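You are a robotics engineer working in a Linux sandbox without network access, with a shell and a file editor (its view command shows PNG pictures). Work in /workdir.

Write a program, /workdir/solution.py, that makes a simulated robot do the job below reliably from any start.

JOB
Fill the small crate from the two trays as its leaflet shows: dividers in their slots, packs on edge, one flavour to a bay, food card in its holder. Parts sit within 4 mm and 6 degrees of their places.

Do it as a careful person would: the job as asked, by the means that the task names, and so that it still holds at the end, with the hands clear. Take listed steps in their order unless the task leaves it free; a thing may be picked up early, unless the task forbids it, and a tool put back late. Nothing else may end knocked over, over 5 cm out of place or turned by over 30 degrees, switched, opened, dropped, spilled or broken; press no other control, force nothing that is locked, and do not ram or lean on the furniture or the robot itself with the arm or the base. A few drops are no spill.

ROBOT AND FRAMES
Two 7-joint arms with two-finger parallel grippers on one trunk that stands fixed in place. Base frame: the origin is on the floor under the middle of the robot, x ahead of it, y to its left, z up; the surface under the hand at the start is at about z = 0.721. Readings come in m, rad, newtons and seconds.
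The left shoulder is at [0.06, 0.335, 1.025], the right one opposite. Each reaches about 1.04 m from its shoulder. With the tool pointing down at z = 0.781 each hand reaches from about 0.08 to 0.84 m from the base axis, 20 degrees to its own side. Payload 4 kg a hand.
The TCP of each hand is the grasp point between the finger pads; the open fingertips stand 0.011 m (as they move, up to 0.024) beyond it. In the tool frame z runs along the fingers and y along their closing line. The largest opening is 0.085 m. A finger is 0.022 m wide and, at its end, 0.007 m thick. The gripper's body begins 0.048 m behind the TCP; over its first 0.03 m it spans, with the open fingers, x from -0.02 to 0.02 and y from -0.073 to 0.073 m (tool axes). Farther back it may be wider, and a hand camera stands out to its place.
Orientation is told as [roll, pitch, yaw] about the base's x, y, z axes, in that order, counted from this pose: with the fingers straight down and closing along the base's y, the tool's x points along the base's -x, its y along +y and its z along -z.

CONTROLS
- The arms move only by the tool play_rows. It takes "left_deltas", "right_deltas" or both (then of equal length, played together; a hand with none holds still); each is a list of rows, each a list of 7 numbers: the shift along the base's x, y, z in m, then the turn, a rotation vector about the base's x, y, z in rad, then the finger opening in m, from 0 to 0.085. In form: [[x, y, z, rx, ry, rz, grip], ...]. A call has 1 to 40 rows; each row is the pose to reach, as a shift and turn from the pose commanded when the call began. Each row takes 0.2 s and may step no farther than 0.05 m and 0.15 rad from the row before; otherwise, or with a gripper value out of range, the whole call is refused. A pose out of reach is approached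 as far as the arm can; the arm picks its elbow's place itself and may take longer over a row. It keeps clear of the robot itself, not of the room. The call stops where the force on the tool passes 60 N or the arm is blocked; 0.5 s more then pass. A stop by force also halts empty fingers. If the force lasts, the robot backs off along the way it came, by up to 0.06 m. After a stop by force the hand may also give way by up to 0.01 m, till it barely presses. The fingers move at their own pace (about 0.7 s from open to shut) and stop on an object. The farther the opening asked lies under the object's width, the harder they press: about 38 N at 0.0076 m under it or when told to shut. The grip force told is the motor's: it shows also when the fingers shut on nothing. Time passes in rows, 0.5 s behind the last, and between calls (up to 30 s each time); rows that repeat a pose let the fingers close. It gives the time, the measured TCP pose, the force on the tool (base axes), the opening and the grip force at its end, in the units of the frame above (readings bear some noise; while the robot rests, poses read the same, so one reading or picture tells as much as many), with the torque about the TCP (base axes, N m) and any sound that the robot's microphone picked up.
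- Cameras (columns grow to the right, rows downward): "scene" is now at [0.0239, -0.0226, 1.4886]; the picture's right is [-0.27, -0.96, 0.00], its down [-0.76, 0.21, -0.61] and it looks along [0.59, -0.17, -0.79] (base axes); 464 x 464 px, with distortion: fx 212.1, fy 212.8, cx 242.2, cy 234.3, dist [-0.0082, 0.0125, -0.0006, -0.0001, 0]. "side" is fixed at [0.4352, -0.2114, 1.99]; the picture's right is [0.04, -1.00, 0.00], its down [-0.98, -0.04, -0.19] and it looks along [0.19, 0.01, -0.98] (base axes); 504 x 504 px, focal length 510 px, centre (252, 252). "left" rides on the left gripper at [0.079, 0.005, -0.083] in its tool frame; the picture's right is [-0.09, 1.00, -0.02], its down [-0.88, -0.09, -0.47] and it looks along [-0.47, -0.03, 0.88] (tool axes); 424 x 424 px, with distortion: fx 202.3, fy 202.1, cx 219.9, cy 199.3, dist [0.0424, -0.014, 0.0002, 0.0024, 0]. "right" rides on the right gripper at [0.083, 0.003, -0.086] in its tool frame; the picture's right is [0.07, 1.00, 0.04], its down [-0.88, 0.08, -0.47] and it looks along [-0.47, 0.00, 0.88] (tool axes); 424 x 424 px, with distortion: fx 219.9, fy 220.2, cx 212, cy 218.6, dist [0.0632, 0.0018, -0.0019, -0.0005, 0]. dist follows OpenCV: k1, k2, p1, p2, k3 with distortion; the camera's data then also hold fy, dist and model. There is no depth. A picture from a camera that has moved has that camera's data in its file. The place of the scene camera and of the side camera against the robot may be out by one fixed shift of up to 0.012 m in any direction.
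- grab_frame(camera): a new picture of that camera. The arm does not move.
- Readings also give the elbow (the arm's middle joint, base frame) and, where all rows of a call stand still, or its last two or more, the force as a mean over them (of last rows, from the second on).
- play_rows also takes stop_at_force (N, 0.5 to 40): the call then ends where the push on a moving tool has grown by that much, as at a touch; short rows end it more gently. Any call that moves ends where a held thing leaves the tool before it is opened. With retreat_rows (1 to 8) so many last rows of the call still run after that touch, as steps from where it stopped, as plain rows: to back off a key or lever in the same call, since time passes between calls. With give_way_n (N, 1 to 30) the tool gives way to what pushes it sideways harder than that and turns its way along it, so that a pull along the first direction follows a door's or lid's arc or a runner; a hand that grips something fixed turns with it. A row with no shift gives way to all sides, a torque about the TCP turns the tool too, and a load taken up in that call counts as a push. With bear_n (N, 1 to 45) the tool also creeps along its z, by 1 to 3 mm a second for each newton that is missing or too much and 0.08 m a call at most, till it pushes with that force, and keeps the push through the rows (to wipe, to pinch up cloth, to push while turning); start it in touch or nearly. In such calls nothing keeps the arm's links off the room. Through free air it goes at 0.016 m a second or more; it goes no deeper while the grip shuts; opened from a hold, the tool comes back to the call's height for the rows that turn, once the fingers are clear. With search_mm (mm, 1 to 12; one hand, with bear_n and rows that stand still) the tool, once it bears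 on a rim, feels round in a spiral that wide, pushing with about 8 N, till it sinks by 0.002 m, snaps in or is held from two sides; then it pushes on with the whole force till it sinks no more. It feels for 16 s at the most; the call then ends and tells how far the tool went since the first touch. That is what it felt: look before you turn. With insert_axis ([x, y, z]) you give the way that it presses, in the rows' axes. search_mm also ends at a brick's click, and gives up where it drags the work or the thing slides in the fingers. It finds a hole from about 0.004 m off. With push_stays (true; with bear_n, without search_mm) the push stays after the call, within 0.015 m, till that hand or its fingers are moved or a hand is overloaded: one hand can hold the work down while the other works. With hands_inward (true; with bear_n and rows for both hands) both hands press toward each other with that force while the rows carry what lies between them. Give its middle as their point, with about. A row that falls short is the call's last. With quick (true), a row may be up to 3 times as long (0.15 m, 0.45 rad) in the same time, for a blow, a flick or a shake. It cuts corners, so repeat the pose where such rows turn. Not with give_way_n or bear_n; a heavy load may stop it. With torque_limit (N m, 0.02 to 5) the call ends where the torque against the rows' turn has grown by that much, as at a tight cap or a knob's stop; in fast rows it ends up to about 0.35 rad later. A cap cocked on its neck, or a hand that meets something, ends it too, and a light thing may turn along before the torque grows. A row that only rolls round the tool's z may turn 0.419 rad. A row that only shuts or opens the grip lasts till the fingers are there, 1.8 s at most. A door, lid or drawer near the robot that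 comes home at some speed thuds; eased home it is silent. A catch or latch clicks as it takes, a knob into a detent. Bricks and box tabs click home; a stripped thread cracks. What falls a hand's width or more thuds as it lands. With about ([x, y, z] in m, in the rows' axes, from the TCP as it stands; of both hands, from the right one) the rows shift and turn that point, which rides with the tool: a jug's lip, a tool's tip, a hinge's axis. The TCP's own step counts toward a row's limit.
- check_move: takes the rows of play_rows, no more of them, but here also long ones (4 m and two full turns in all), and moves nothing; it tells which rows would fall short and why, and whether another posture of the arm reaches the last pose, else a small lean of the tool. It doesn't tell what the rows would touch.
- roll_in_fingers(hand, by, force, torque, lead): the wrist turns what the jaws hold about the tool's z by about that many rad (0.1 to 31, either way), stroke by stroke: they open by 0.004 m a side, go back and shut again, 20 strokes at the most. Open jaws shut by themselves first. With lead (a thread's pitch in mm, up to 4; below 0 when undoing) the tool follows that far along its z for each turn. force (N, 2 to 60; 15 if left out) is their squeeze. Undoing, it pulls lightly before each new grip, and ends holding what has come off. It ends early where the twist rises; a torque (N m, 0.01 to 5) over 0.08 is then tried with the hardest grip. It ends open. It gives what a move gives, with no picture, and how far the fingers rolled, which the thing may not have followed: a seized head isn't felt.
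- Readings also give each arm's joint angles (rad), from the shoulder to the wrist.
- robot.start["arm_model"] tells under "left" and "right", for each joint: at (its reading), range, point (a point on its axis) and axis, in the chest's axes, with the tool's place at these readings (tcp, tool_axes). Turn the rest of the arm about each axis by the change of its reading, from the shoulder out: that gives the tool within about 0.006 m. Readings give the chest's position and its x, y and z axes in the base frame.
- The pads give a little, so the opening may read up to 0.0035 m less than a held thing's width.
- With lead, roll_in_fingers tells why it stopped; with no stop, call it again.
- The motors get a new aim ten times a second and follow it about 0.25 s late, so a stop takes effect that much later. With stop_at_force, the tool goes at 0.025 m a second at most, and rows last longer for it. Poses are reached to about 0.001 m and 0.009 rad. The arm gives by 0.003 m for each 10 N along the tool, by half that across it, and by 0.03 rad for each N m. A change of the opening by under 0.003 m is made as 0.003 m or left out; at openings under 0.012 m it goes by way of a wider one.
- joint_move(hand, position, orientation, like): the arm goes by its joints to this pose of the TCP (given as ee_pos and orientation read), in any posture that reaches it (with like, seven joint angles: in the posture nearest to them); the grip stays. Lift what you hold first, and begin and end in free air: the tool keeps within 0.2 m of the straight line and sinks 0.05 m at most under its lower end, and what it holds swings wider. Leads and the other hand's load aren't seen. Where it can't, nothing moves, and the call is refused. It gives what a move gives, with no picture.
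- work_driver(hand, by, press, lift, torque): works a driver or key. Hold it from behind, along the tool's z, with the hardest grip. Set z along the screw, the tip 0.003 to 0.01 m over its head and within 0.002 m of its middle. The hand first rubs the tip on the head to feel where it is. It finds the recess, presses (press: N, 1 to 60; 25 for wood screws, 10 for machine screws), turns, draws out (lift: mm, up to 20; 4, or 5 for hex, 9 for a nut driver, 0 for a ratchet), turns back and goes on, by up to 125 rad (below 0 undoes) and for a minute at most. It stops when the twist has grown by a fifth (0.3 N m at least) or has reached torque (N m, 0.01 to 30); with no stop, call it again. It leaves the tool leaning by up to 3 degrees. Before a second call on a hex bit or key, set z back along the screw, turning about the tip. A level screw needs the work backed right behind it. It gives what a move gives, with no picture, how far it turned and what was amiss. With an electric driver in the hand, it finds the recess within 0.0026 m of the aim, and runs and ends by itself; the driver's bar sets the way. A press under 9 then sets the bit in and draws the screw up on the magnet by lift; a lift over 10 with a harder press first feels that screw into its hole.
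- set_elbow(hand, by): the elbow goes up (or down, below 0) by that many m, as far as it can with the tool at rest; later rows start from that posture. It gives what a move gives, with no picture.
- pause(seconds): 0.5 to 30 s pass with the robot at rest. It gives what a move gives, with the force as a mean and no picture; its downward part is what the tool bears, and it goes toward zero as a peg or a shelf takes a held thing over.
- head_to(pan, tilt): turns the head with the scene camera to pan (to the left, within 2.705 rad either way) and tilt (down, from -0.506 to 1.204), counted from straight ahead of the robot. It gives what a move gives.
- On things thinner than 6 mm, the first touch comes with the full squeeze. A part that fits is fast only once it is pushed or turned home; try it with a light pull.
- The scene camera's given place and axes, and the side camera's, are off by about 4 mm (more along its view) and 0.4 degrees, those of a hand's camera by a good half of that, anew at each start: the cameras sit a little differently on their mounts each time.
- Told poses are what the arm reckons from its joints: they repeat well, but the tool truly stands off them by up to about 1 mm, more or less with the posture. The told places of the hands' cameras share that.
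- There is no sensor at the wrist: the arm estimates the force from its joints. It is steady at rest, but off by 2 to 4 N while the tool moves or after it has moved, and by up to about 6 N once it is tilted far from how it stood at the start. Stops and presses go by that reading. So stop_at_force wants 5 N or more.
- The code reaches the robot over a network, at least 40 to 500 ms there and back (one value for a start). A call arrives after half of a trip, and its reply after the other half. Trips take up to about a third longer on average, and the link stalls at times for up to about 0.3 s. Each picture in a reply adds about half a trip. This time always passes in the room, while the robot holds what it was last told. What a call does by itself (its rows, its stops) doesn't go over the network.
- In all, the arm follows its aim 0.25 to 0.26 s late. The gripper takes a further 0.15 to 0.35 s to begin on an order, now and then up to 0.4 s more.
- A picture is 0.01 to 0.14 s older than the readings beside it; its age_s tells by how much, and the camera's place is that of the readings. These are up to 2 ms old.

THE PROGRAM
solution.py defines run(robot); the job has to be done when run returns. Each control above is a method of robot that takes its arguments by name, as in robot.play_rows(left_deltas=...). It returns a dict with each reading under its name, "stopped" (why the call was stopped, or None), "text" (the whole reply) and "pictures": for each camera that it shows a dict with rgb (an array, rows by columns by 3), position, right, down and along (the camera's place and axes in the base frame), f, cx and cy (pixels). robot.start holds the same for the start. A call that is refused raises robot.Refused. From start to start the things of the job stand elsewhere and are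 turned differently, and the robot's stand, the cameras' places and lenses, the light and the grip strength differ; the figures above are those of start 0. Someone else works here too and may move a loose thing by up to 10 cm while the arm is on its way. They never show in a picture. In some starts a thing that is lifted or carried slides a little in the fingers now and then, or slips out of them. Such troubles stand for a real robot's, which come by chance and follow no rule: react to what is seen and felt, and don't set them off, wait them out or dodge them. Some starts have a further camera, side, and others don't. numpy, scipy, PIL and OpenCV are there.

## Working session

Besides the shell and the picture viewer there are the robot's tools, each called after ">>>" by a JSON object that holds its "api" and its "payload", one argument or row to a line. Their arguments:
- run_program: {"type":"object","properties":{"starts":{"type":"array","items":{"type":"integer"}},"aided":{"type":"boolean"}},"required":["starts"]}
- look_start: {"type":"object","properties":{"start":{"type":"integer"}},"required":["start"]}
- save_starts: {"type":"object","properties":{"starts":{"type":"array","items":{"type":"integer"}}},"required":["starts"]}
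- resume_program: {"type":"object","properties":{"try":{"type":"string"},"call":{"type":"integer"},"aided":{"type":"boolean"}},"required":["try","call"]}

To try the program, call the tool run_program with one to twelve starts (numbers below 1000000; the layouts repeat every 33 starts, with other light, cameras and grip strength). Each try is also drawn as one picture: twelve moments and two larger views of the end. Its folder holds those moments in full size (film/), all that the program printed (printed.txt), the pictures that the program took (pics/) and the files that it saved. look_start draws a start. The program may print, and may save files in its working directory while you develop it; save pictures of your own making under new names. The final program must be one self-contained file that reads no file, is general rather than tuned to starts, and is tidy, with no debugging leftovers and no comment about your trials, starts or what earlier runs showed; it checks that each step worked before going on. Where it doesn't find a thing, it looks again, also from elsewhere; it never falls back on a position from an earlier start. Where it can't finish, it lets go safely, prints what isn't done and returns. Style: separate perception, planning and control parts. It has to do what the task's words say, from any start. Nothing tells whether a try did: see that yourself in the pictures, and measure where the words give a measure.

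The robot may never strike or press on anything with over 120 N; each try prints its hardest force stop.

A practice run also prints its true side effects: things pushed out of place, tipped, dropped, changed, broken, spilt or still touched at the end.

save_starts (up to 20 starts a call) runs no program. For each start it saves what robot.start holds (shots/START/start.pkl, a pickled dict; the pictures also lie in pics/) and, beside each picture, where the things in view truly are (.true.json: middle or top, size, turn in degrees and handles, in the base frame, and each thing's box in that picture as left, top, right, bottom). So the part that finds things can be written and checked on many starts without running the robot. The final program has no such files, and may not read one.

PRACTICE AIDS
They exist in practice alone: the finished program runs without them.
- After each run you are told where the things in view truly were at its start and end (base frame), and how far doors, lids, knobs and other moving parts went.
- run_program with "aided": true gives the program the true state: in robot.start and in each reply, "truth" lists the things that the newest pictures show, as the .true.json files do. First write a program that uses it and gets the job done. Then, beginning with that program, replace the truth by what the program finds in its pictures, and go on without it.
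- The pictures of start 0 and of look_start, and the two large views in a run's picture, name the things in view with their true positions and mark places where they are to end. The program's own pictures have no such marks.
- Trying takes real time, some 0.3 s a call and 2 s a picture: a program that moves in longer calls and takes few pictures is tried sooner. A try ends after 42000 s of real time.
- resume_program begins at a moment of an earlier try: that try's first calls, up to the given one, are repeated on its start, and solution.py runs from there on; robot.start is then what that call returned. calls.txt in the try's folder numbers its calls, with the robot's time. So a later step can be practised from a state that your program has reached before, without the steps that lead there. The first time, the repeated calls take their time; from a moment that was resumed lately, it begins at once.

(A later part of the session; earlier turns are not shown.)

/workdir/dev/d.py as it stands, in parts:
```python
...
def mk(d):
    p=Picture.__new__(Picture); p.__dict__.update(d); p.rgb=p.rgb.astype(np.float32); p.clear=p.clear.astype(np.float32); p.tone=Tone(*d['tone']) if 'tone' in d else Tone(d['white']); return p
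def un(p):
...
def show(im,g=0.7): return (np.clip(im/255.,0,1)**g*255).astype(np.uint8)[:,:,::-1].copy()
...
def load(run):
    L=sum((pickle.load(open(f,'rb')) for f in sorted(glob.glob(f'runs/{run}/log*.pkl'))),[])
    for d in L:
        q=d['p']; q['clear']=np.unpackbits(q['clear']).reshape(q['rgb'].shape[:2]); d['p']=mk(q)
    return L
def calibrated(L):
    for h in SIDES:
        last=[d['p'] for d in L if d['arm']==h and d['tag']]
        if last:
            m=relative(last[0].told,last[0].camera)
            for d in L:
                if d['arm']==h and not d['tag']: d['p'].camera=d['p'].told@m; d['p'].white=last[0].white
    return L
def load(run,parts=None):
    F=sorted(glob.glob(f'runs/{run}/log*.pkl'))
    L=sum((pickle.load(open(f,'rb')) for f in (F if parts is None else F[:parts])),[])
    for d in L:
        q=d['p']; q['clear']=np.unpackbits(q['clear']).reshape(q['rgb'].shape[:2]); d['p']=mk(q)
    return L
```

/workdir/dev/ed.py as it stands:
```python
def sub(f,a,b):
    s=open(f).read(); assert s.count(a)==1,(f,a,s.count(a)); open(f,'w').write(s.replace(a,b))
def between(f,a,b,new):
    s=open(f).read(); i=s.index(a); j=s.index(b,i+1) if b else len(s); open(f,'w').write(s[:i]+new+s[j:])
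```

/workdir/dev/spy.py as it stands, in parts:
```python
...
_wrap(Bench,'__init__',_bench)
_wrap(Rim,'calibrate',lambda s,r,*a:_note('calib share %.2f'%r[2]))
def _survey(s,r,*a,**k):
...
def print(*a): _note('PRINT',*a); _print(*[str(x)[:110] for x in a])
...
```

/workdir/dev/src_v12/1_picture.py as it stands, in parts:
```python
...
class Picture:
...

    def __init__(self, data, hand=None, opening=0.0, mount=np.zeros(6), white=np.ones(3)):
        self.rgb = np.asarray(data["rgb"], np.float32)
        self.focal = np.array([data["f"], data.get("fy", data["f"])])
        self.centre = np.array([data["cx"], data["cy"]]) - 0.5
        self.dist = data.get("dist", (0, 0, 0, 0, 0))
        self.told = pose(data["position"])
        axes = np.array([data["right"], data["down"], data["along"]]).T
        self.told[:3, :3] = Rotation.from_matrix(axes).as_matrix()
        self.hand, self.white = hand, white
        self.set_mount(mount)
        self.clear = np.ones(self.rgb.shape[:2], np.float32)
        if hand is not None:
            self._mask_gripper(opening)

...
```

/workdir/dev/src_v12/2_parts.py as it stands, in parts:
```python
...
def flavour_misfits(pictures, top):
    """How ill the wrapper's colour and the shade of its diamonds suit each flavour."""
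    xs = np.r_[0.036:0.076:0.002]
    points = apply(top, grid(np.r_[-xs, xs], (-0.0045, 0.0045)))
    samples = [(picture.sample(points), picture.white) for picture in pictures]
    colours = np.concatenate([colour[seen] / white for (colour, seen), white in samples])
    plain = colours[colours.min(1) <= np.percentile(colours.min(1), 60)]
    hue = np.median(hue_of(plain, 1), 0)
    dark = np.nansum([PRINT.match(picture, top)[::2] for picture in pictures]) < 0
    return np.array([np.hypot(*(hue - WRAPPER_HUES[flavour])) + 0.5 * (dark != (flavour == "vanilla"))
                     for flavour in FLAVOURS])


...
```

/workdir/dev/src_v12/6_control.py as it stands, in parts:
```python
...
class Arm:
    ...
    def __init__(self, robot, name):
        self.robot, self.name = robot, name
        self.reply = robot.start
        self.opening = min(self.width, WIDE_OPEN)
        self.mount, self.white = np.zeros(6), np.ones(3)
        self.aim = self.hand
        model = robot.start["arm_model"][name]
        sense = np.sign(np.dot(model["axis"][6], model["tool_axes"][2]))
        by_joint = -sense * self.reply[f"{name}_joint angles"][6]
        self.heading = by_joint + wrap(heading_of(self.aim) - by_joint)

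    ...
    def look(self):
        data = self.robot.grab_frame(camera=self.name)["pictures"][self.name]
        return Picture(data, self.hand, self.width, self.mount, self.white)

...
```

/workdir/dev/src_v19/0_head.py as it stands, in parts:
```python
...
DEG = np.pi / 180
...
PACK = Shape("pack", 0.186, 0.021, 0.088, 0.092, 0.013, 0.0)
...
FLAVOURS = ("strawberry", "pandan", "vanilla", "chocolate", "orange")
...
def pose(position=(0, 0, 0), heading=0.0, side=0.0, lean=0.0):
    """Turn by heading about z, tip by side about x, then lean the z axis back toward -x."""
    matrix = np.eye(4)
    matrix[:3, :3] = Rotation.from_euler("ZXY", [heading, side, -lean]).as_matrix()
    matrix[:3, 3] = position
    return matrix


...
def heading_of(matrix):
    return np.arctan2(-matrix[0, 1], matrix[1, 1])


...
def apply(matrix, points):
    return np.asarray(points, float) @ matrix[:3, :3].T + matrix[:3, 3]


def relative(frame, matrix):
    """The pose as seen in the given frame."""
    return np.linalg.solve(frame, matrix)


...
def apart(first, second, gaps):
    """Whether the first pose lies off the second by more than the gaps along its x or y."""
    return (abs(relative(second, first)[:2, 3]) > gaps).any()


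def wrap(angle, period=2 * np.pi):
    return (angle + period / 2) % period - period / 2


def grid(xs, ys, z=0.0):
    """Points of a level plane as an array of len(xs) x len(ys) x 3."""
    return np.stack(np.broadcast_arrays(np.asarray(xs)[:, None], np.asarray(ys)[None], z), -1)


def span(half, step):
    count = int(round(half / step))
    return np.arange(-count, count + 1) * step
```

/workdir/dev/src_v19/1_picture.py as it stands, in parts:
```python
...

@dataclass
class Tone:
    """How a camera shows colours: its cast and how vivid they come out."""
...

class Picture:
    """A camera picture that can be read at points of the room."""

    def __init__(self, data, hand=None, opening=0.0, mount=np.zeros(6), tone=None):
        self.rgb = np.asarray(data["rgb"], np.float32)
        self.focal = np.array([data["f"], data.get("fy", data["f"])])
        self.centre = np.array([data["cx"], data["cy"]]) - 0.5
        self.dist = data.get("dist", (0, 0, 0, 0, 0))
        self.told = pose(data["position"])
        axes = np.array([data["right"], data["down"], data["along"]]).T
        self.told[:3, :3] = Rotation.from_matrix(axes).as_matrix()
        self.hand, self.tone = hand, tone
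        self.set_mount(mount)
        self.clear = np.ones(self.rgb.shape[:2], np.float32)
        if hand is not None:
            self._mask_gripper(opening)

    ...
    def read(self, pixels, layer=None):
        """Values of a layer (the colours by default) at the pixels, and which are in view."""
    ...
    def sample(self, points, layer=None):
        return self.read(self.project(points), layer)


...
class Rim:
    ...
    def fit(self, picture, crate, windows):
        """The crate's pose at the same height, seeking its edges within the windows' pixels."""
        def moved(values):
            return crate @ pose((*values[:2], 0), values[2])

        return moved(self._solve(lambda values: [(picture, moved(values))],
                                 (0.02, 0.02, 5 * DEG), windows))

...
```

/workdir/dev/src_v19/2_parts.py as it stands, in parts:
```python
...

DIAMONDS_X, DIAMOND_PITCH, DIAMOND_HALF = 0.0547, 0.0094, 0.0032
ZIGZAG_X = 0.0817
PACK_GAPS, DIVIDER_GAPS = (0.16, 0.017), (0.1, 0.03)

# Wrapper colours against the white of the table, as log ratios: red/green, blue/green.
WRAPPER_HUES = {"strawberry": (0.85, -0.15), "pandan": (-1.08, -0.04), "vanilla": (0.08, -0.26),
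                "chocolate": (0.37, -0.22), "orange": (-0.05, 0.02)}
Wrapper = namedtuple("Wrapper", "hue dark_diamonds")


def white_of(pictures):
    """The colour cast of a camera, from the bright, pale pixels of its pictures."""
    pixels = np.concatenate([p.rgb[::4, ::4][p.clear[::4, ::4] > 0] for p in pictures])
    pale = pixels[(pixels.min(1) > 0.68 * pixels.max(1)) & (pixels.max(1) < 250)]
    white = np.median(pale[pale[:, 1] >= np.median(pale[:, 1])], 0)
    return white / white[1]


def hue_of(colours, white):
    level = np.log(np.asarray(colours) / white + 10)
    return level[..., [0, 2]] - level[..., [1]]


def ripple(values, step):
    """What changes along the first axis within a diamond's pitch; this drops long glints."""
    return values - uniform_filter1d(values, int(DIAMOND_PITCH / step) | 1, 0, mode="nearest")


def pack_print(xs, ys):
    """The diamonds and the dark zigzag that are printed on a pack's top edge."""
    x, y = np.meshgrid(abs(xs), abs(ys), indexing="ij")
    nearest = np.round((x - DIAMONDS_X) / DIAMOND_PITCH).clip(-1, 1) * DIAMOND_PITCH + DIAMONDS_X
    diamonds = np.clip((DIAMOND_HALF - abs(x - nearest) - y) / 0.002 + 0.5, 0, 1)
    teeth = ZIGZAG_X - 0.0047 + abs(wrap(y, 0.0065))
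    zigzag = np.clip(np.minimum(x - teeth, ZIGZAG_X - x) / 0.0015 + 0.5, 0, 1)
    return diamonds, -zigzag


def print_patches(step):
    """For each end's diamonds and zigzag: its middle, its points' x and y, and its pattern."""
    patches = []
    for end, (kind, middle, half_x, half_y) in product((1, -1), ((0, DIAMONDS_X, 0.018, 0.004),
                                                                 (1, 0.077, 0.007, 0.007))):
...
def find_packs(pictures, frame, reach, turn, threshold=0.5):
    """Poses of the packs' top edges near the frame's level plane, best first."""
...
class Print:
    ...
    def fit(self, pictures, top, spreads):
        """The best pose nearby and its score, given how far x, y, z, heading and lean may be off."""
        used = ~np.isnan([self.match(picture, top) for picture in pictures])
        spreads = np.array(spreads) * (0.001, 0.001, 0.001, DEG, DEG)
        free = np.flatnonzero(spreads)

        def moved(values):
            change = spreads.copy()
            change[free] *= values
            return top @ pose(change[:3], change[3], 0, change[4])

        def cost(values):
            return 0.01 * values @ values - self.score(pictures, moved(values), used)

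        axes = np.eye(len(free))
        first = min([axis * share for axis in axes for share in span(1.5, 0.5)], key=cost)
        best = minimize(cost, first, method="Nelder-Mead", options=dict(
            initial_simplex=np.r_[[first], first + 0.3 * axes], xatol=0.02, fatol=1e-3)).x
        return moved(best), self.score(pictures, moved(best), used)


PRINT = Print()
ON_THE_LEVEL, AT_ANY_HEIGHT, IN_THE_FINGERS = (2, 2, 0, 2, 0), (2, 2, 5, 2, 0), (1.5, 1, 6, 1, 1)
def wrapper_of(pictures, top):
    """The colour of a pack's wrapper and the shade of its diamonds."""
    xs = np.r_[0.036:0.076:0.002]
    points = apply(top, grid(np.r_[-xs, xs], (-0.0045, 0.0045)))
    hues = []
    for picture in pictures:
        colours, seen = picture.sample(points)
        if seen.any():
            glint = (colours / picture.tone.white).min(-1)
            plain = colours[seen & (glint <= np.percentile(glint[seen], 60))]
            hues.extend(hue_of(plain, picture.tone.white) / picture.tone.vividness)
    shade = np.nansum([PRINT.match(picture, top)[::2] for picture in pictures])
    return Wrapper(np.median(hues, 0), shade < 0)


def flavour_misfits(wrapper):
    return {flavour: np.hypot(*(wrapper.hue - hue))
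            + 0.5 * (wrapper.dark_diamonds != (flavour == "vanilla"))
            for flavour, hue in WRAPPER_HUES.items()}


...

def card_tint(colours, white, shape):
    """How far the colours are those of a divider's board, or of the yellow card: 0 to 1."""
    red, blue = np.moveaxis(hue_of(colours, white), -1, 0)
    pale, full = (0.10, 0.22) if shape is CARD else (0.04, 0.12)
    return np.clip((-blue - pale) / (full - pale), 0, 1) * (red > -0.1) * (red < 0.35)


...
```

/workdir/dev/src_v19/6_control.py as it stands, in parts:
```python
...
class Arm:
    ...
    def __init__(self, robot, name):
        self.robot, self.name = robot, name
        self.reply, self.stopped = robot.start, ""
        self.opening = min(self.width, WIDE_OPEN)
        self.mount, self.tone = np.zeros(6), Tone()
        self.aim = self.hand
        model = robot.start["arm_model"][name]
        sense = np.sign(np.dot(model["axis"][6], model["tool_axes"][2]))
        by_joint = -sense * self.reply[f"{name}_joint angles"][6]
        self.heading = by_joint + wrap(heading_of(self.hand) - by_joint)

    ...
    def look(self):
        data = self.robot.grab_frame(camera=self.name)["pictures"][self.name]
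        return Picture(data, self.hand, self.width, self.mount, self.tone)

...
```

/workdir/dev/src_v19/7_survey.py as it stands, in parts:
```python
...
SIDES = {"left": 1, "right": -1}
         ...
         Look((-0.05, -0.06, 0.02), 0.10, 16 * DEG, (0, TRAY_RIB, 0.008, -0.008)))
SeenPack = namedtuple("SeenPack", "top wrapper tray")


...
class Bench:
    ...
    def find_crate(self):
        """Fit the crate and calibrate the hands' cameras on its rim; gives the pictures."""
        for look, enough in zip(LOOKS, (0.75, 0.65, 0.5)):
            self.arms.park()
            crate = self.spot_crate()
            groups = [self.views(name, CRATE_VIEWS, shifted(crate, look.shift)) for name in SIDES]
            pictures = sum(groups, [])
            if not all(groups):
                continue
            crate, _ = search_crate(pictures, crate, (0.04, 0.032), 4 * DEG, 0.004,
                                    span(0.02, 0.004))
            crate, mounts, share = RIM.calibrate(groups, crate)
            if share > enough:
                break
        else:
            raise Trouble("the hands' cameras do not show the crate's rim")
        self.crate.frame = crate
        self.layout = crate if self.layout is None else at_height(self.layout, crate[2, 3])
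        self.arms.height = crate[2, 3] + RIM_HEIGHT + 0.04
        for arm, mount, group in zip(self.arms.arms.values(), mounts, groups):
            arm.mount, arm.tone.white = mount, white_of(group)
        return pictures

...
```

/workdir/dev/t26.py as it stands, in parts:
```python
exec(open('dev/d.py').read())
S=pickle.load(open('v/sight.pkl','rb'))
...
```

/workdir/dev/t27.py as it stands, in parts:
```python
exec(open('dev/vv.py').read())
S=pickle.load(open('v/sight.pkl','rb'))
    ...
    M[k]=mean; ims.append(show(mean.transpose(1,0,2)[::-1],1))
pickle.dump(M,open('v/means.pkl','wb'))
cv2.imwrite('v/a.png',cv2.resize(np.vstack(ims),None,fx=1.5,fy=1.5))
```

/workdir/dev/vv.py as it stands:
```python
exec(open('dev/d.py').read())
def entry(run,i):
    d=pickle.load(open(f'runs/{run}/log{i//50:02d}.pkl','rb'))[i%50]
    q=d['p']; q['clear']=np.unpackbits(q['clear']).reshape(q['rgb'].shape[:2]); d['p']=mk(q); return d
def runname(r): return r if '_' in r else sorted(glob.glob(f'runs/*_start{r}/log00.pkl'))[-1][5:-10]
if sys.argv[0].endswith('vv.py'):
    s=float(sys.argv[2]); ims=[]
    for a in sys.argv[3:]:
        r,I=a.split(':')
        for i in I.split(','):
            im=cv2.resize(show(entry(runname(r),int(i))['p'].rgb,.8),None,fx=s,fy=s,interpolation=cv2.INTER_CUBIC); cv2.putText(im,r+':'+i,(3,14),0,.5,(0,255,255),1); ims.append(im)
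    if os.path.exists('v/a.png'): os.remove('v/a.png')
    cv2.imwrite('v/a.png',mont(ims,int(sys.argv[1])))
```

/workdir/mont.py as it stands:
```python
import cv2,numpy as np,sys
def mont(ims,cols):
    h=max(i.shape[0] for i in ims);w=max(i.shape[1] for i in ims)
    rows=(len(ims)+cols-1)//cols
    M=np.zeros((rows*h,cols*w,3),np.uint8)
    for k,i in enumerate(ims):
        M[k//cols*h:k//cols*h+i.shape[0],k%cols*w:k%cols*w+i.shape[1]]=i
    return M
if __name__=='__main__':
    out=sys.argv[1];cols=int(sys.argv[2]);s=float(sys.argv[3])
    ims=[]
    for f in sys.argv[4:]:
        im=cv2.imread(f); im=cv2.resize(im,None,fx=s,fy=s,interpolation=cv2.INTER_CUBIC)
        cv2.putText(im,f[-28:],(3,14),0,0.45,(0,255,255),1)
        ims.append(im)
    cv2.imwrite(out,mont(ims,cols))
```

View /workdir/v/a.png

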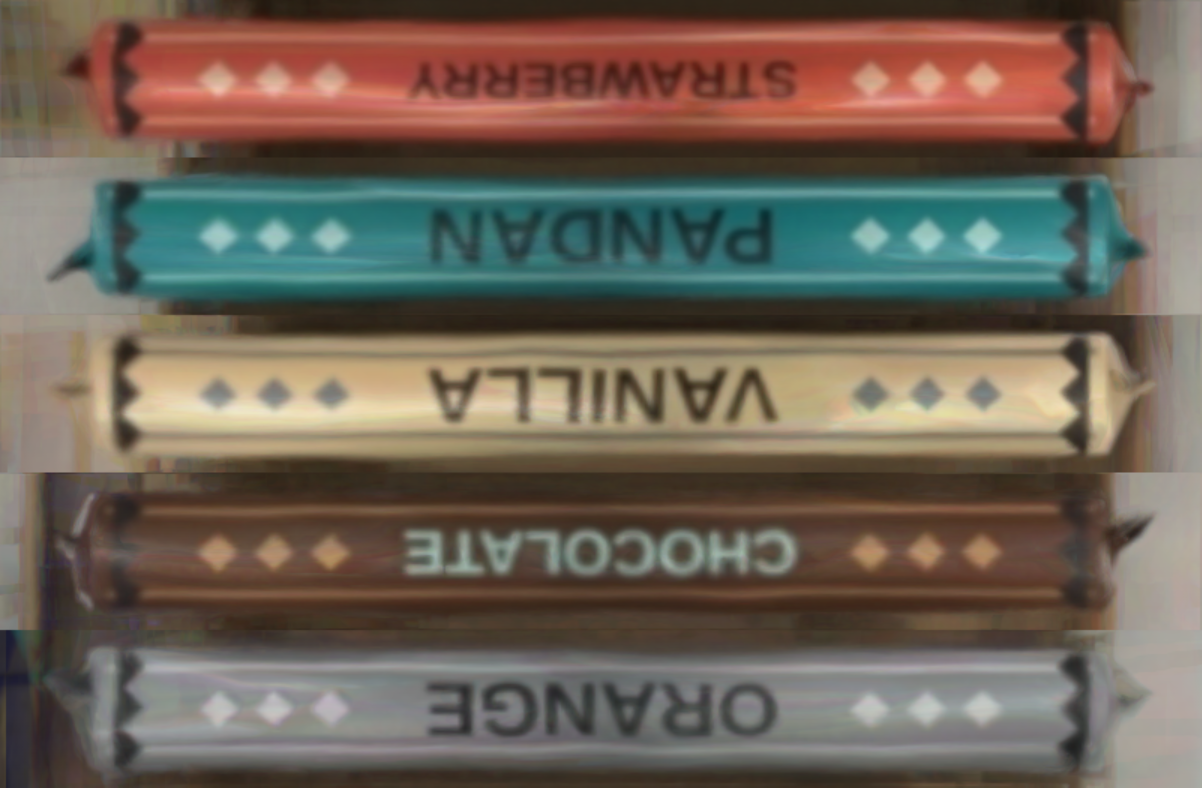

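```bash
cd /workdir && cat > dev/t28.py <<'E'
exec(open('dev/d.py').read())
M=pickle.load(open('v/means.pkl','rb'))
def word(text,length,height,th,xs,ys,blur=.0005):
    ink=np.zeros((130,900),np.uint8)
    cv2.putText(ink,text.upper(),(20,105),cv2.FONT_HERSHEY_SIMPLEX,4,255,th)
    l,t,w,h=cv2.boundingRect(ink)
    soft=cv2.GaussianBlur(ink.astype(np.float32)/255,(0,0),blur*h/height)
    px=grid(l+(w-1)/2+xs/length*w,t+(h-1)/2-ys/height*h)[...,:2].astype(np.float32)
    return cv2.remap(soft,px,None,cv2.INTER_LINEAR)
xs,ys=span(.036,.00025),span(.006,.00025)
ims=[]
for k,L0,H0 in zip(FLAVOURS,(.0645,.057,.058,.065,.058),(.0065,.009,.009,.0072,.0088)):
    g=np.log(M[k][::-1,::-1,:2].mean(-1)+20); g=g[400-144:400+145,52-24:52+25]; g=ripple(g,.00025); g/=np.linalg.norm(g)
    def c(v,th):
        w=ripple(word(k,v[0]*1e-3,v[1]*1e-3,th,xs-v[2]*1e-3,ys-v[3]*1e-3),.00025); return -abs((w*g).sum())/np.linalg.norm(w)
    for th in (12,):
        r=minimize(c,[L0*1e3,H0*1e3,0,0],args=(th,),method='Nelder-Mead',options=dict(initial_simplex=np.array([L0*1e3,H0*1e3,0,0])+np.r_[[[0]*4],.5*np.eye(4)]))
        r2=minimize(lambda v:c([*v,0,0],th),[L0*1e3,H0*1e3],method='Nelder-Mead')
        print(k,th,r.x,'%.2f'%-r.fun,r2.x,'%.2f'%-r2.fun)
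    w=ripple(word(k,r.x[0]*1e-3,r.x[1]*1e-3,12,xs-r.x[2]*1e-3,ys),.00025)
    ims+=[(g/abs(g).max()*127+128).T[::-1],(-w/abs(w).max()*127+128).T[::-1]]
cv2.imwrite('v/a.png',cv2.resize(np.vstack(ims).astype(np.uint8),None,fx=1.5,fy=1.2))
E
python dev/t28.py
```

```text
strawberry 12 [65.48  5.84  0.27  0.18] 0.84 [65.38  5.73] 0.77
pandan 12 [57.    9.26 -0.64 -0.06] 0.81 [56.8   8.73] 0.62
vanilla 12 [58.65  9.77 -0.68  0.31] 0.89 [59.42  9.68] 0.65
chocolate 12 [65.24  7.   -0.14  0.2 ] 0.89 [65.21  6.92] 0.86
orange 12 [58.63  8.91  0.08  0.11] 0.91 [58.65  8.9 ] 0.90
```

View /workdir/v/a.png

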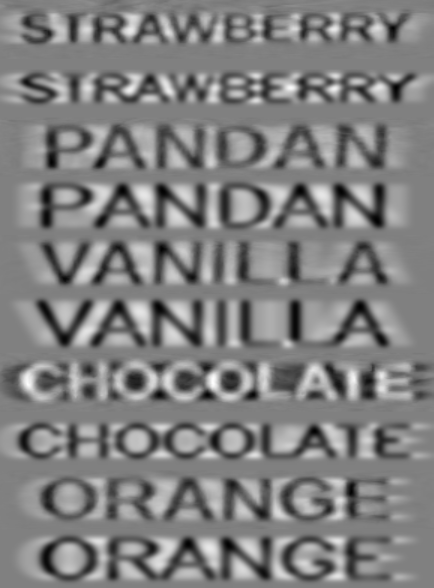

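```bash
cd /workdir && cat > dev/t29.py <<'E'
exec(open('dev/d.py').read())
WORDS={"strawberry":(.0655,.0058,.0003),"pandan":(.057,.0093,-.0006),"vanilla":(.0586,.0098,-.0007),"chocolate":(.0652,.007,-.0001),"orange":(.0586,.0089,.0001)}
def word(text,xs,ys,blur=.0005):
    length,height,off=WORDS[text]
    ink=np.zeros((130,900),np.uint8)
    cv2.putText(ink,text.upper(),(20,105),cv2.FONT_HERSHEY_SIMPLEX,4,255,12)
    l,t,w,h=cv2.boundingRect(ink)
    soft=cv2.GaussianBlur(ink.astype(np.float32)/255,(0,0),blur*h/height)
    px=grid(l+(w-1)/2+(xs-off)/length*w,t+(h-1)/2-ys/height*h)[...,:2].astype(np.float32)
    return cv2.remap(soft,px,None,cv2.INTER_LINEAR)*(1 if text=='chocolate' else -1)
st=.0005
xs,ys=span(.035,st),span(.0055,st); X,Y=span(.0365,st),span(.0065,st)
res={}
for r in sorted(glob.glob('runs/0[01]*/log00.pkl')):
    run=r[5:-10]
    try: L=calibrated(load(run,2))
    except Exception as e: continue
    T=[d for d in L if d['tag']]
    if not T or len([d for d in L if not d['tag']])<20: continue
    crate=T[0]['crate']; n=len([d for d in L if not d['tag']])
    for h,side in SIDES.items():
        P=[d['p'] for d in L[n-4:n] if d['arm']==h]
        if not P: continue
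        level=crate@pose((-.06,.36*side,PACK.rest_top),np.pi/2)
        for sc,t in find_packs(P,level,(.11,.22),16*DEG):
            t=PRINT.fit(P,t,ON_THE_LEVEL)[0]
            for blur in (.0005,.0009):
                s={}
                for k in FLAVOURS:
                    w=ripple(word(k,xs,ys,blur),st); v=[]
                    for fl in (1,-1):
                        m=[]
                        for p in P:
                            g,seen=p.sample(apply(t,grid(X,Y)),p.grey)
                            if seen.all(): m.append(cv2.matchTemplate(ripple(g,st),w[::fl,::fl].copy(),cv2.TM_CCOEFF_NORMED))
                        v.append(np.mean(m,0).max() if m else 0)
                    s[k]=max(v)
                o=sorted(s,key=s.get)[::-1]; m=flavour_misfits(wrapper_of(P,t)); col=min(m,key=m.get)
                res.setdefault((blur,col),[]).append((s[col],max(v for k,v in s.items() if k!=col),sc))
                if o[0]!=col and blur==.0009: print(run,h,col,o[0],np.array(list(s.values())),'%.2f'%sc)
for k,v in sorted(res.items()): v=np.array(v); print(k,len(v),np.percentile(v[:,0],[0,5,50]),np.percentile(v[:,1],[50,100]),np.percentile(v[:,0]-v[:,1],[0,5,50]),np.percentile(v[:,2],[0,5,50]))
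E
python dev/t29.py 2>&1 | tail -30
```

```text
013_start6 left pandan orange [0 0 0 0 0] 0.65
013_start6 left strawberry orange [0 0 0 0 0] 0.65
013_start6 left vanilla orange [0 0 0 0 0] 0.64
013_start6 left chocolate orange [0 0 0 0 0] 0.62
013_start6 right chocolate strawberry [0.67 0.15 0.14 0.27 0.12] 0.60
(0.0005, 'chocolate') 13 [0.   0.13 0.74] [0.21 0.57] [-0.35 -0.14  0.53] [0.6  0.6  0.67]
(0.0005, 'orange') 12 [0.72 0.73 0.8 ] [0.25 0.29] [0.46 0.48 0.54] [0.55 0.6  0.75]
(0.0005, 'pandan') 12 [0.   0.39 0.76] [0.44 0.5 ] [0.   0.15 0.31] [0.63 0.64 0.73]
(0.0005, 'strawberry') 11 [0.   0.25 0.64] [0.24 0.38] [0.   0.06 0.41] [0.65 0.65 0.76]
(0.0005, 'vanilla') 12 [0.   0.41 0.83] [0.34 0.41] [0.   0.23 0.45] [0.5  0.57 0.77]
(0.0009, 'chocolate') 13 [0.   0.16 0.83] [0.27 0.67] [-0.4  -0.16  0.58] [0.6  0.6  0.67]
(0.0009, 'orange') 12 [0.76 0.77 0.84] [0.24 0.27] [0.53 0.53 0.6 ] [0.55 0.6  0.75]
(0.0009, 'pandan') 12 [0.   0.41 0.78] [0.46 0.53] [0.   0.15 0.32] [0.63 0.64 0.73]
(0.0009, 'strawberry') 11 [0.   0.33 0.73] [0.27 0.42] [0.   0.13 0.47] [0.65 0.65 0.76]
(0.0009, 'vanilla') 12 [0.   0.43 0.87] [0.36 0.41] [0.   0.25 0.48] [0.5  0.57 0.77]
```

```bash
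cd /workdir && sed -i "s/d\['p'\].white=last\[0\].white/d['p'].tone=last[0].tone/" dev/d.py && python dev/t29.py 2>&1 | tail -22
```

```text
013_start6 left pandan orange [0 0 0 0 0] 0.65
013_start6 left strawberry orange [0 0 0 0 0] 0.65
013_start6 left vanilla orange [0 0 0 0 0] 0.64
013_start6 left chocolate orange [0 0 0 0 0] 0.62
013_start6 right chocolate strawberry [0.67 0.15 0.14 0.27 0.12] 0.60
(0.0005, 'chocolate') 49 [0.   0.55 0.75] [0.2  0.57] [-0.35  0.33  0.56] [0.54 0.58 0.68]
(0.0005, 'orange') 48 [0.6  0.67 0.82] [0.25 0.3 ] [0.39 0.46 0.57] [0.55 0.6  0.73]
(0.0005, 'pandan') 48 [0.   0.69 0.77] [0.44 0.5 ] [0.   0.27 0.32] [0.63 0.66 0.73]
(0.0005, 'strawberry') 47 [0.   0.4  0.67] [0.23 0.38] [0.   0.18 0.44] [0.51 0.65 0.75]
(0.0005, 'vanilla') 48 [0.   0.66 0.83] [0.36 0.41] [0.   0.39 0.47] [0.5  0.57 0.77]
(0.0009, 'chocolate') 49 [0.   0.66 0.84] [0.24 0.67] [-0.4   0.42  0.59] [0.54 0.58 0.68]
(0.0009, 'orange') 48 [0.74 0.75 0.84] [0.24 0.27] [0.49 0.51 0.61] [0.55 0.6  0.73]
(0.0009, 'pandan') 48 [0.   0.68 0.78] [0.45 0.53] [0.   0.28 0.32] [0.63 0.66 0.73]
(0.0009, 'strawberry') 47 [0.   0.56 0.73] [0.25 0.42] [0.   0.3  0.46] [0.51 0.65 0.75]
(0.0009, 'vanilla') 48 [0.   0.73 0.86] [0.37 0.41] [0.   0.43 0.48] [0.5  0.57 0.77]
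```

```bash
cd /workdir && cat > /tmp/e1.py <<'E'
exec(open('dev/ed.py').read())
between('src/2_parts.py','DIAMONDS_X, DIAMOND_PITCH','def card_tint','''PACK_GAPS, DIVIDER_GAPS = (0.16, 0.017), (0.1, 0.03)

# The print on a pack's top edge: the flavour's name between two rows of diamonds and two zigzags.
# The shades are 1 where the ink is lighter than the wrapper and -1 where it is darker.
DIAMONDS_X, DIAMOND_PITCH, DIAMOND_HALF = 0.0547, 0.0094, 0.0032
ZIGZAG_X = 0.0817
PRINT_HALF = np.array([0.084, 0.007])
Label = namedtuple("Label", "length height offset shade diamond_shade")
LABELS = {"strawberry": Label(0.0655, 0.0058, 0.0003, -1, 1),
          "pandan": Label(0.0570, 0.0093, -0.0006, -1, 1),
          "vanilla": Label(0.0586, 0.0098, -0.0007, -1, -1),
          "chocolate": Label(0.0652, 0.0070, -0.0001, 1, 1),
          "orange": Label(0.0586, 0.0089, 0.0001, -1, 1)}
PLAINLY_SEEN = 0.42
SeenPack = namedtuple("SeenPack", "score top flavour")


def keep_best(found, gaps):
    """Of overlapping finds, each beginning with its score and its pose, the best ones."""
    kept = []
    for find in sorted(found, key=lambda find: -find[0]):
        if all(apart(find[1], other[1], gaps) for other in kept):
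            kept.append(find)
    return kept


def lettering(flavour, xs, ys):
    """The ink of the flavour's name at the points of a grid on the pack's top edge."""
    label, ink = LABELS[flavour], np.zeros((160, 960), np.uint8)
    cv2.putText(ink, flavour.upper(), (40, 120), cv2.FONT_HERSHEY_SIMPLEX, 4, 255, 12)
    left, top, width, height = cv2.boundingRect(ink)
    soft = cv2.GaussianBlur(ink / np.float32(255), (0, 0), 0.0007 * height / label.height)
    pixels = grid(left + width * (0.5 + (xs - label.offset) / label.length),
                  top + height * (0.5 - ys / label.height))[..., :2] - 0.5
    return cv2.remap(soft, pixels.astype(np.float32), None, cv2.INTER_LINEAR)


def pack_print(flavour, xs, ys):
    """The shade of the print at the points of a grid on the pack's top edge."""
    x, y = np.meshgrid(abs(xs), abs(ys), indexing="ij")
    nearest = np.round((x - DIAMONDS_X) / DIAMOND_PITCH).clip(-1, 1) * DIAMOND_PITCH + DIAMONDS_X
    diamonds = np.clip((DIAMOND_HALF - abs(x - nearest) - y) / 0.002 + 0.5, 0, 1)
    teeth = ZIGZAG_X - 0.0047 + abs(wrap(y, 0.0065))
    zigzag = np.clip(np.minimum(x - teeth, ZIGZAG_X - x) / 0.0015 + 0.5, 0, 1)
    label = LABELS[flavour]
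    return label.shade * lettering(flavour, xs, ys) + label.diamond_shade * diamonds - zigzag


def print_detail(grey, seen, step):
    """What changes along a grid's x within a diamond's pitch, all brought to the same contrast.

    This drops long glints and shadows, and lets faint print count as much as bold print.
    """
    def window(length, width):
        return int(width / step) | 1, int(length / step) | 1

    grey, pitch, around = np.float32(grey), window(DIAMOND_PITCH, 0), window(0.024, 0.008)
    seen = cv2.erode(np.float32(seen), np.ones(pitch[::-1], np.uint8))
    detail = (grey - cv2.blur(grey, pitch)) * seen
    energy = cv2.blur(detail ** 2, around) / (cv2.blur(seen, around) + 0.01)
    return detail / np.sqrt(energy + 0.012 ** 2), seen


def print_in(pictures, points, step):
    """The mean detail that the pictures show at a grid of points, and where any shows it."""
    details, seen = np.sum([print_detail(*picture.sample(points, picture.grey), step)
                            for picture in pictures], 0)
    return details / seen.clip(1), seen.clip(0, 1)


@cache
def print_models(flavour, step):
    """The detail of a flavour's print, either way round."""
    shade = 0.25 * pack_print(flavour, *(span(half, step) for half in PRINT_HALF))
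    model = print_detail(shade, np.ones(shade.shape), step)[0]
    return model, model[::-1, ::-1].copy()


def print_score(correlate, detail, seen, model):
    """How well the detail agrees with the part of the model that is in view; 1 at best."""
    return correlate(detail, model) / np.maximum(correlate(seen, model ** 2),
                                                 0.6 * (model ** 2).sum())


def find_packs(pictures, frame, reach, turn):
    """The packs whose top edges lie near the frame's level plane, best first."""
    def correlate(image, kernel):
        return cv2.matchTemplate(image, kernel, cv2.TM_CCORR)

    step, found = 0.001, []
    points = grid(*(span(half, step) for half in PRINT_HALF + reach))
    for angle in span(turn, 2 * DEG):
        turned = frame @ pose(heading=angle)
        detail, seen = print_in(pictures, apply(turned, points), step)
        for flavour in FLAVOURS:
            score = np.max([print_score(correlate, detail, seen, model)
                            for model in print_models(flavour, step)], 0)
            peaks = score >= cv2.dilate(score, np.ones((9, 9), np.uint8)).clip(0.7 * PLAINLY_SEEN)
            for index in np.argwhere(peaks):
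                shift = (index - np.array(score.shape) // 2) * step
                found.append(SeenPack(score[tuple(index)], turned @ pose((*shift, 0)), flavour))
    return keep_best(found, PACK_GAPS)


def fit_pack(pictures, top, flavour, spreads):
    """The pack that fits best nearby, given how far x, y, z, heading and lean may be off."""
    step = 0.0007
    points = grid(*(span(half, step) for half in PRINT_HALF))
    spreads = np.array(spreads) * (0.001, 0.001, 0.001, DEG, DEG)
    free = np.flatnonzero(spreads)

    def moved(values):
        change = spreads.copy()
        change[free] *= values
        return top @ pose(change[:3], change[3], 0, change[4])

    def score(values):
        detail, seen = print_in(pictures, apply(moved(values), points), step)
        return max(print_score(np.vdot, detail, seen, model)
                   for model in print_models(flavour, step))

    def cost(values):
        return 0.01 * values @ values - score(values)

    axes = np.eye(len(free))
    first = min([axis * share for axis in axes for share in span(2, 0.25)], key=cost)
    best = minimize(cost, first, method="Nelder-Mead", options=dict(
        initial_simplex=np.r_[[first], first + 0.3 * axes], xatol=0.02, fatol=1e-3)).x
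    return SeenPack(score(best), moved(best), flavour)


ON_THE_LEVEL, AT_ANY_HEIGHT, IN_THE_FINGERS = (2, 2, 0, 2, 0), (2, 2, 5, 2, 0), (1.5, 1, 6, 1, 1)


def white_of(pictures):
    """The colour cast of a camera, from the bright, pale pixels of its pictures."""
    pixels = np.concatenate([p.rgb[::4, ::4][p.clear[::4, ::4] > 0] for p in pictures])
    pale = pixels[(pixels.min(1) > 0.68 * pixels.max(1)) & (pixels.max(1) < 250)]
    white = np.median(pale[pale[:, 1] >= np.median(pale[:, 1])], 0)
    return white / white[1]


def hue_of(colours, white):
    level = np.log(np.asarray(colours) / white + 10)
    return level[..., [0, 2]] - level[..., [1]]


''')
E
python /tmp/e1.py; cat > dev/t30.py <<'E'
exec(open('dev/d.py').read())
PLAINLY_SEEN=.1
S=pickle.load(open('v/sight.pkl','rb')); cur=None; out=[]; t0=time.time()
for o in S:
    if cur!=o[0]: cur=o[0]; L=load(cur)
    p=L[o[1]]['p']
    if o[3]=='held': r=f=fit_pack([p],o[4],o[2],IN_THE_FINGERS)
    else:
        F=find_packs([p],o[4],(.025,.011),4*DEG)
        if not F: continue
        f=F[0]; r=fit_pack([p],f.top,f.flavour,ON_THE_LEVEL)
    out.append((o,f.score,r.score,r.flavour,r.top))
print(time.time()-t0); pickle.dump(out,open('v/sight2.pkl','wb'))
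E
cat > dev/t31.py <<'E'
exec(open('dev/d.py').read())
R=pickle.load(open('v/sight2.pkl','rb'))
for what in ('tray','held','crate'):
    A=[r for r in R if r[0][3]==what]
    good=[r for r in A if r[3]==r[0][2] and r[2]>.4]; bad=[r for r in A if not(r[3]==r[0][2] and r[2]>.4)]
    print(what,len(good),len(bad),'hist',np.histogram([r[2] for r in A],np.arange(0,1.01,.05))[0])
    for k in FLAVOURS:
        g=[r for r in good if r[3]==k]; D=np.array([np.r_[relative(r[0][5],r[4])[:3,3]*1e3,heading_of(relative(r[0][5],r[4]))/DEG] for r in g if r[0][7]>.6])
        print('  ',k[:4],np.percentile([r[1] for r in g],[0,5,50]),np.percentile([r[2] for r in g],[0,5,50]),'diff',D.mean(0),abs(D).max(0))
n=0
for r in R:
    o=r[0]
    if (.33<r[2]<.5 or (r[2]>.33 and r[3]!=o[2]) or (o[3]!='crate' and r[2]<.5)) and n<40: n+=1; print(o[0][9:],o[1],o[2][:4],o[3],r[3][:4],'%.2f %.2f old %.2f'%(r[1],r[2],o[7]),(relative(o[4],r[4])[:3,3]*1e3).round())
E
python dev/t30.py && python dev/t31.py
```

```text
Traceback (most recent call last):
  File "/workdir/dev/t30.py", line 11, in <module>
    f=F[0]; r=fit_pack([p],f.top,f.flavour,ON_THE_LEVEL)
                                 ^^^^^^^^^
AttributeError: 'SeenPack' object has no attribute 'flavour'
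```

```bash
cd /workdir && cat > /tmp/e2.py <<'E'
exec(open('dev/ed.py').read())
f='src/1_picture.py'
between(f,'@dataclass\nclass Tone','class Picture','')
sub(f,'mount=np.zeros(6), tone=None','mount=np.zeros(6), white=np.ones(3)')
sub(f,'self.hand, self.tone = hand, tone','self.hand, self.white = hand, white')
sub('src/2_parts.py','picture.tone.white','picture.white')
f='src/6_control.py'
sub(f,'self.mount, self.tone = np.zeros(6), Tone()','self.mount, self.white = np.zeros(6), np.ones(3)')
sub(f,'self.mount, self.tone)','self.mount, self.white)')
f='src/7_survey.py'
sub(f,'SeenPack = namedtuple("SeenPack", "top wrapper tray")\n','')
sub(f,'arm.mount, arm.tone.white = mount, white_of(group)','''arm.mount, arm.white = mount, white_of(group)
            for picture in group:
                picture.white = arm.white''')
sub('dev/d.py',"p.tone=Tone(*d['tone']) if 'tone' in d else Tone(d['white'])","p.white=d['tone'][0] if 'tone' in d else d['white']")
sub('dev/d.py',"d['p'].tone=last[0].tone","d['p'].white=last[0].white")
E
python /tmp/e2.py; python dev/t30.py && python dev/t31.py
```

```text
87.35920524597168
tray 184 10 hist [ 0  0  0  2  1  0  6  0  0  0  0  0  0  6  8 31 69 63  8  0]
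   stra [0.7  0.74 0.83] [0.75 0.77 0.88] diff [ 0.05 -0.08  0.    0.02] [0.28 0.38 0.   0.42]
   pand [0.64 0.66 0.74] [0.69 0.74 0.82] diff [-0.01 -0.1   0.    0.04] [0.09 0.35 0.   0.2 ]
   vani [0.67 0.75 0.86] [0.68 0.73 0.86] diff [ 0.01 -0.12  0.    0.02] [0.33 0.38 0.   0.26]
   choc [0.64 0.68 0.76] [0.76 0.79 0.84] diff [ 0.05 -0.1   0.   -0.03] [0.21 0.48 0.   0.21]
   oran [0.64 0.65 0.81] [0.66 0.68 0.81] diff [ 0.04 -0.05  0.   -0.03] [0.17 0.35 0.   0.24]
held 278 4 hist [  0   0   1   1   2   0   0   0   1   1   0   0   1   6  22  84 102  57   4   0]
   stra [0.72 0.75 0.82] [0.72 0.75 0.82] diff [-0.03  0.03 -0.14 -0.03] [0.61 0.4  1.38 0.41]
   pand [0.64 0.67 0.77] [0.64 0.67 0.77] diff [-0.01 -0.03 -0.02  0.05] [0.53 0.56 1.1  0.54]
   vani [0.45 0.69 0.83] [0.45 0.69 0.83] diff [ 0.04 -0.03 -0.02 -0.01] [0.59 0.51 1.3  0.41]
   choc [0.78 0.8  0.85] [0.78 0.8  0.85] diff [ 0.09  0.05 -0.36 -0.08] [0.84 0.45 2.06 0.51]
   oran [0.7  0.72 0.79] [0.7  0.72 0.79] diff [ 0.02  0.08 -0.3  -0.08] [0.71 0.56 2.69 0.62]
crate 242 226 hist [ 0  0  0 17 43 89 40 21  2  5  6  1  4 12 29 51 76 65  7  0]
   stra [0.66 0.71 0.78] [0.68 0.74 0.85] diff [ 0.03 -0.11  0.    0.  ] [0.24 1.43 0.   1.15]
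   pand [0.62 0.67 0.75] [0.66 0.68 0.78] diff [-0.03 -0.07  0.   -0.03] [0.33 0.32 0.   0.28]
   vani [0.45 0.7  0.81] [0.47 0.74 0.85] diff [-0.08 -0.08  0.   -0.02] [0.46 1.52 0.   1.63]
   choc [0.61 0.63 0.75] [0.7  0.72 0.8 ] diff [ 0.04 -0.04  0.   -0.03] [0.48 0.25 0.   0.19]
   oran [0.47 0.59 0.72] [0.45 0.64 0.76] diff [ 0.    0.05  0.   -0.02] [0.52 1.98 0.   1.79]
105 99 pand crate stra 0.51 0.54 old 0.87 [-1. -1.  0.]
113 101 oran crate oran 0.47 0.45 old 0.79 [0. 2. 0.]
113 101 oran crate stra 0.51 0.52 old 0.89 [1. 1. 0.]
113 101 oran crate stra 0.54 0.57 old 0.50 [1. 1. 0.]
113 102 pand crate stra 0.48 0.49 old 0.55 [ 1. -2.  0.]
118 56 oran held oran 0.16 0.16 old 0.28 [-0. -0. -9.]
118 57 oran tray vani 0.33 0.34 old 0.36 [6. 0. 0.]
118 84 oran tray vani 0.81 0.83 old 0.82 [ 0. -1.  0.]
118 128 pand held pand 0.12 0.12 old 0.29 [ 1.  0. -4.]
118 144 pand crate vani 0.32 0.33 old 0.37 [-2.  6.  0.]
118 222 oran tray oran 0.19 0.19 old 0.33 [ 0. -5.  0.]
118 257 oran tray stra 0.34 0.33 old 0.40 [ 6. -3.  0.]
118 273 oran crate choc 0.30 0.33 old 0.42 [-10.  12.   0.]
118 292 oran tray stra 0.32 0.34 old 0.35 [ 5. -4.  0.]
118 327 oran tray vani 0.18 0.17 old 0.25 [24. -6.  0.]
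118 343 oran crate choc 0.29 0.33 old 0.32 [-10.  12.   0.]
118 366 oran tray stra 0.22 0.23 old 0.32 [16. -7.  0.]
118 378 oran crate stra 0.31 0.36 old 0.48 [22. 10.  0.]
118 379 oran crate stra 0.31 0.35 old 0.45 [-15.  -7.   0.]
118 381 oran crate vani 0.34 0.36 old 0.46 [-22.   7.   0.]
118 397 oran tray choc 0.34 0.32 old 0.45 [0. 5. 0.]
118 409 oran crate stra 0.31 0.37 old 0.49 [22. 11.  0.]
118 410 oran crate stra 0.32 0.34 old 0.46 [-15.  -7.   0.]
118 412 oran crate vani 0.34 0.36 old 0.49 [-22.   7.   0.]
118 428 oran tray stra 0.33 0.32 old 0.41 [-0.  1.  0.]
118 440 oran crate stra 0.31 0.39 old 0.51 [21. 11.  0.]
118 441 oran crate stra 0.33 0.37 old 0.50 [-15.  -7.   0.]
118 443 oran crate stra 0.35 0.39 old 0.48 [-8.  8.  0.]
118 459 oran tray choc 0.33 0.33 old 0.42 [-0.  6.  0.]
118 471 oran crate stra 0.31 0.36 old 0.49 [22. 10.  0.]
118 472 oran crate stra 0.32 0.35 old 0.49 [-15.  -7.   0.]
118 474 oran crate stra 0.35 0.39 old 0.50 [-8.  8.  0.]
119 102 oran crate stra 0.34 0.37 old 0.49 [-22.  10.   0.]
119 105 oran crate stra 0.34 0.35 old 0.47 [22.  1.  0.]
119 129 oran crate stra 0.33 0.36 old 0.50 [-22.   9.   0.]
119 132 oran crate stra 0.35 0.35 old 0.46 [22.  2.  0.]
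119 133 oran crate stra 0.28 0.33 old 0.38 [ -7. -11.   0.]
119 156 oran crate stra 0.35 0.38 old 0.52 [-22.  10.   0.]
119 159 oran crate stra 0.37 0.37 old 0.46 [22.  2.  0.]
119 160 oran crate stra 0.34 0.34 old 0.33 [-20.  -5.   0.]
```

```bash
cd /workdir && cat > dev/t32.py <<'E'
exec(open('dev/vv.py').read())
R=pickle.load(open('v/sight2.pkl','rb')); ims=[]
for r in R:
    o=r[0]
    if r[3]==o[2] and .4<r[2]<.66:
        p=entry(o[0],o[1])['p']; pts=apply(r[4],grid(*(span(h,.0007) for h in PRINT_HALF)))
        d,s=print_in([p],pts,.0007); m=max(print_models(r[3],.0007),key=lambda m:np.vdot(m,d))
        print(o[0][9:],o[1],o[2],o[3],'%.2f'%r[2],'share %.2f'%(np.vdot(s,m*m)/np.vdot(m,m)),(relative(o[4],r[4])[:3,3]*1e3).round(1))
        ims.append(np.hstack([show(p.sample(pts)[0],1).transpose(1,0,2)]+[np.repeat((a.T*50+128).clip(0,255).astype(np.uint8)[...,None],3,2) for a in (d,m)]))
cv2.imwrite('v/a.png',cv2.resize(np.vstack(ims),None,fx=2,fy=2))
E
python dev/t32.py
```

```text
100 235 orange crate 0.64 share 0.89 [ 1.6 -0.6  0. ]
100 235 orange crate 0.64 share 0.89 [-0.3 -0.3  0. ]
113 101 orange crate 0.45 share 0.35 [0.2 2.2 0. ]
119 117 orange tray 0.66 share 1.00 [0.2 0.3 0. ]
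131 225 vanilla held 0.45 share 1.00 [-1.  -0.1 -2.4]
131 226 vanilla held 0.48 share 1.00 [-0.8 -0.2 -2.6]
99 53 pandan held 0.64 share 1.00 [-0.5  0.2 -1.8]
99 141 vanilla crate 0.47 share 0.31 [-0.7 -2.9  0. ]
```

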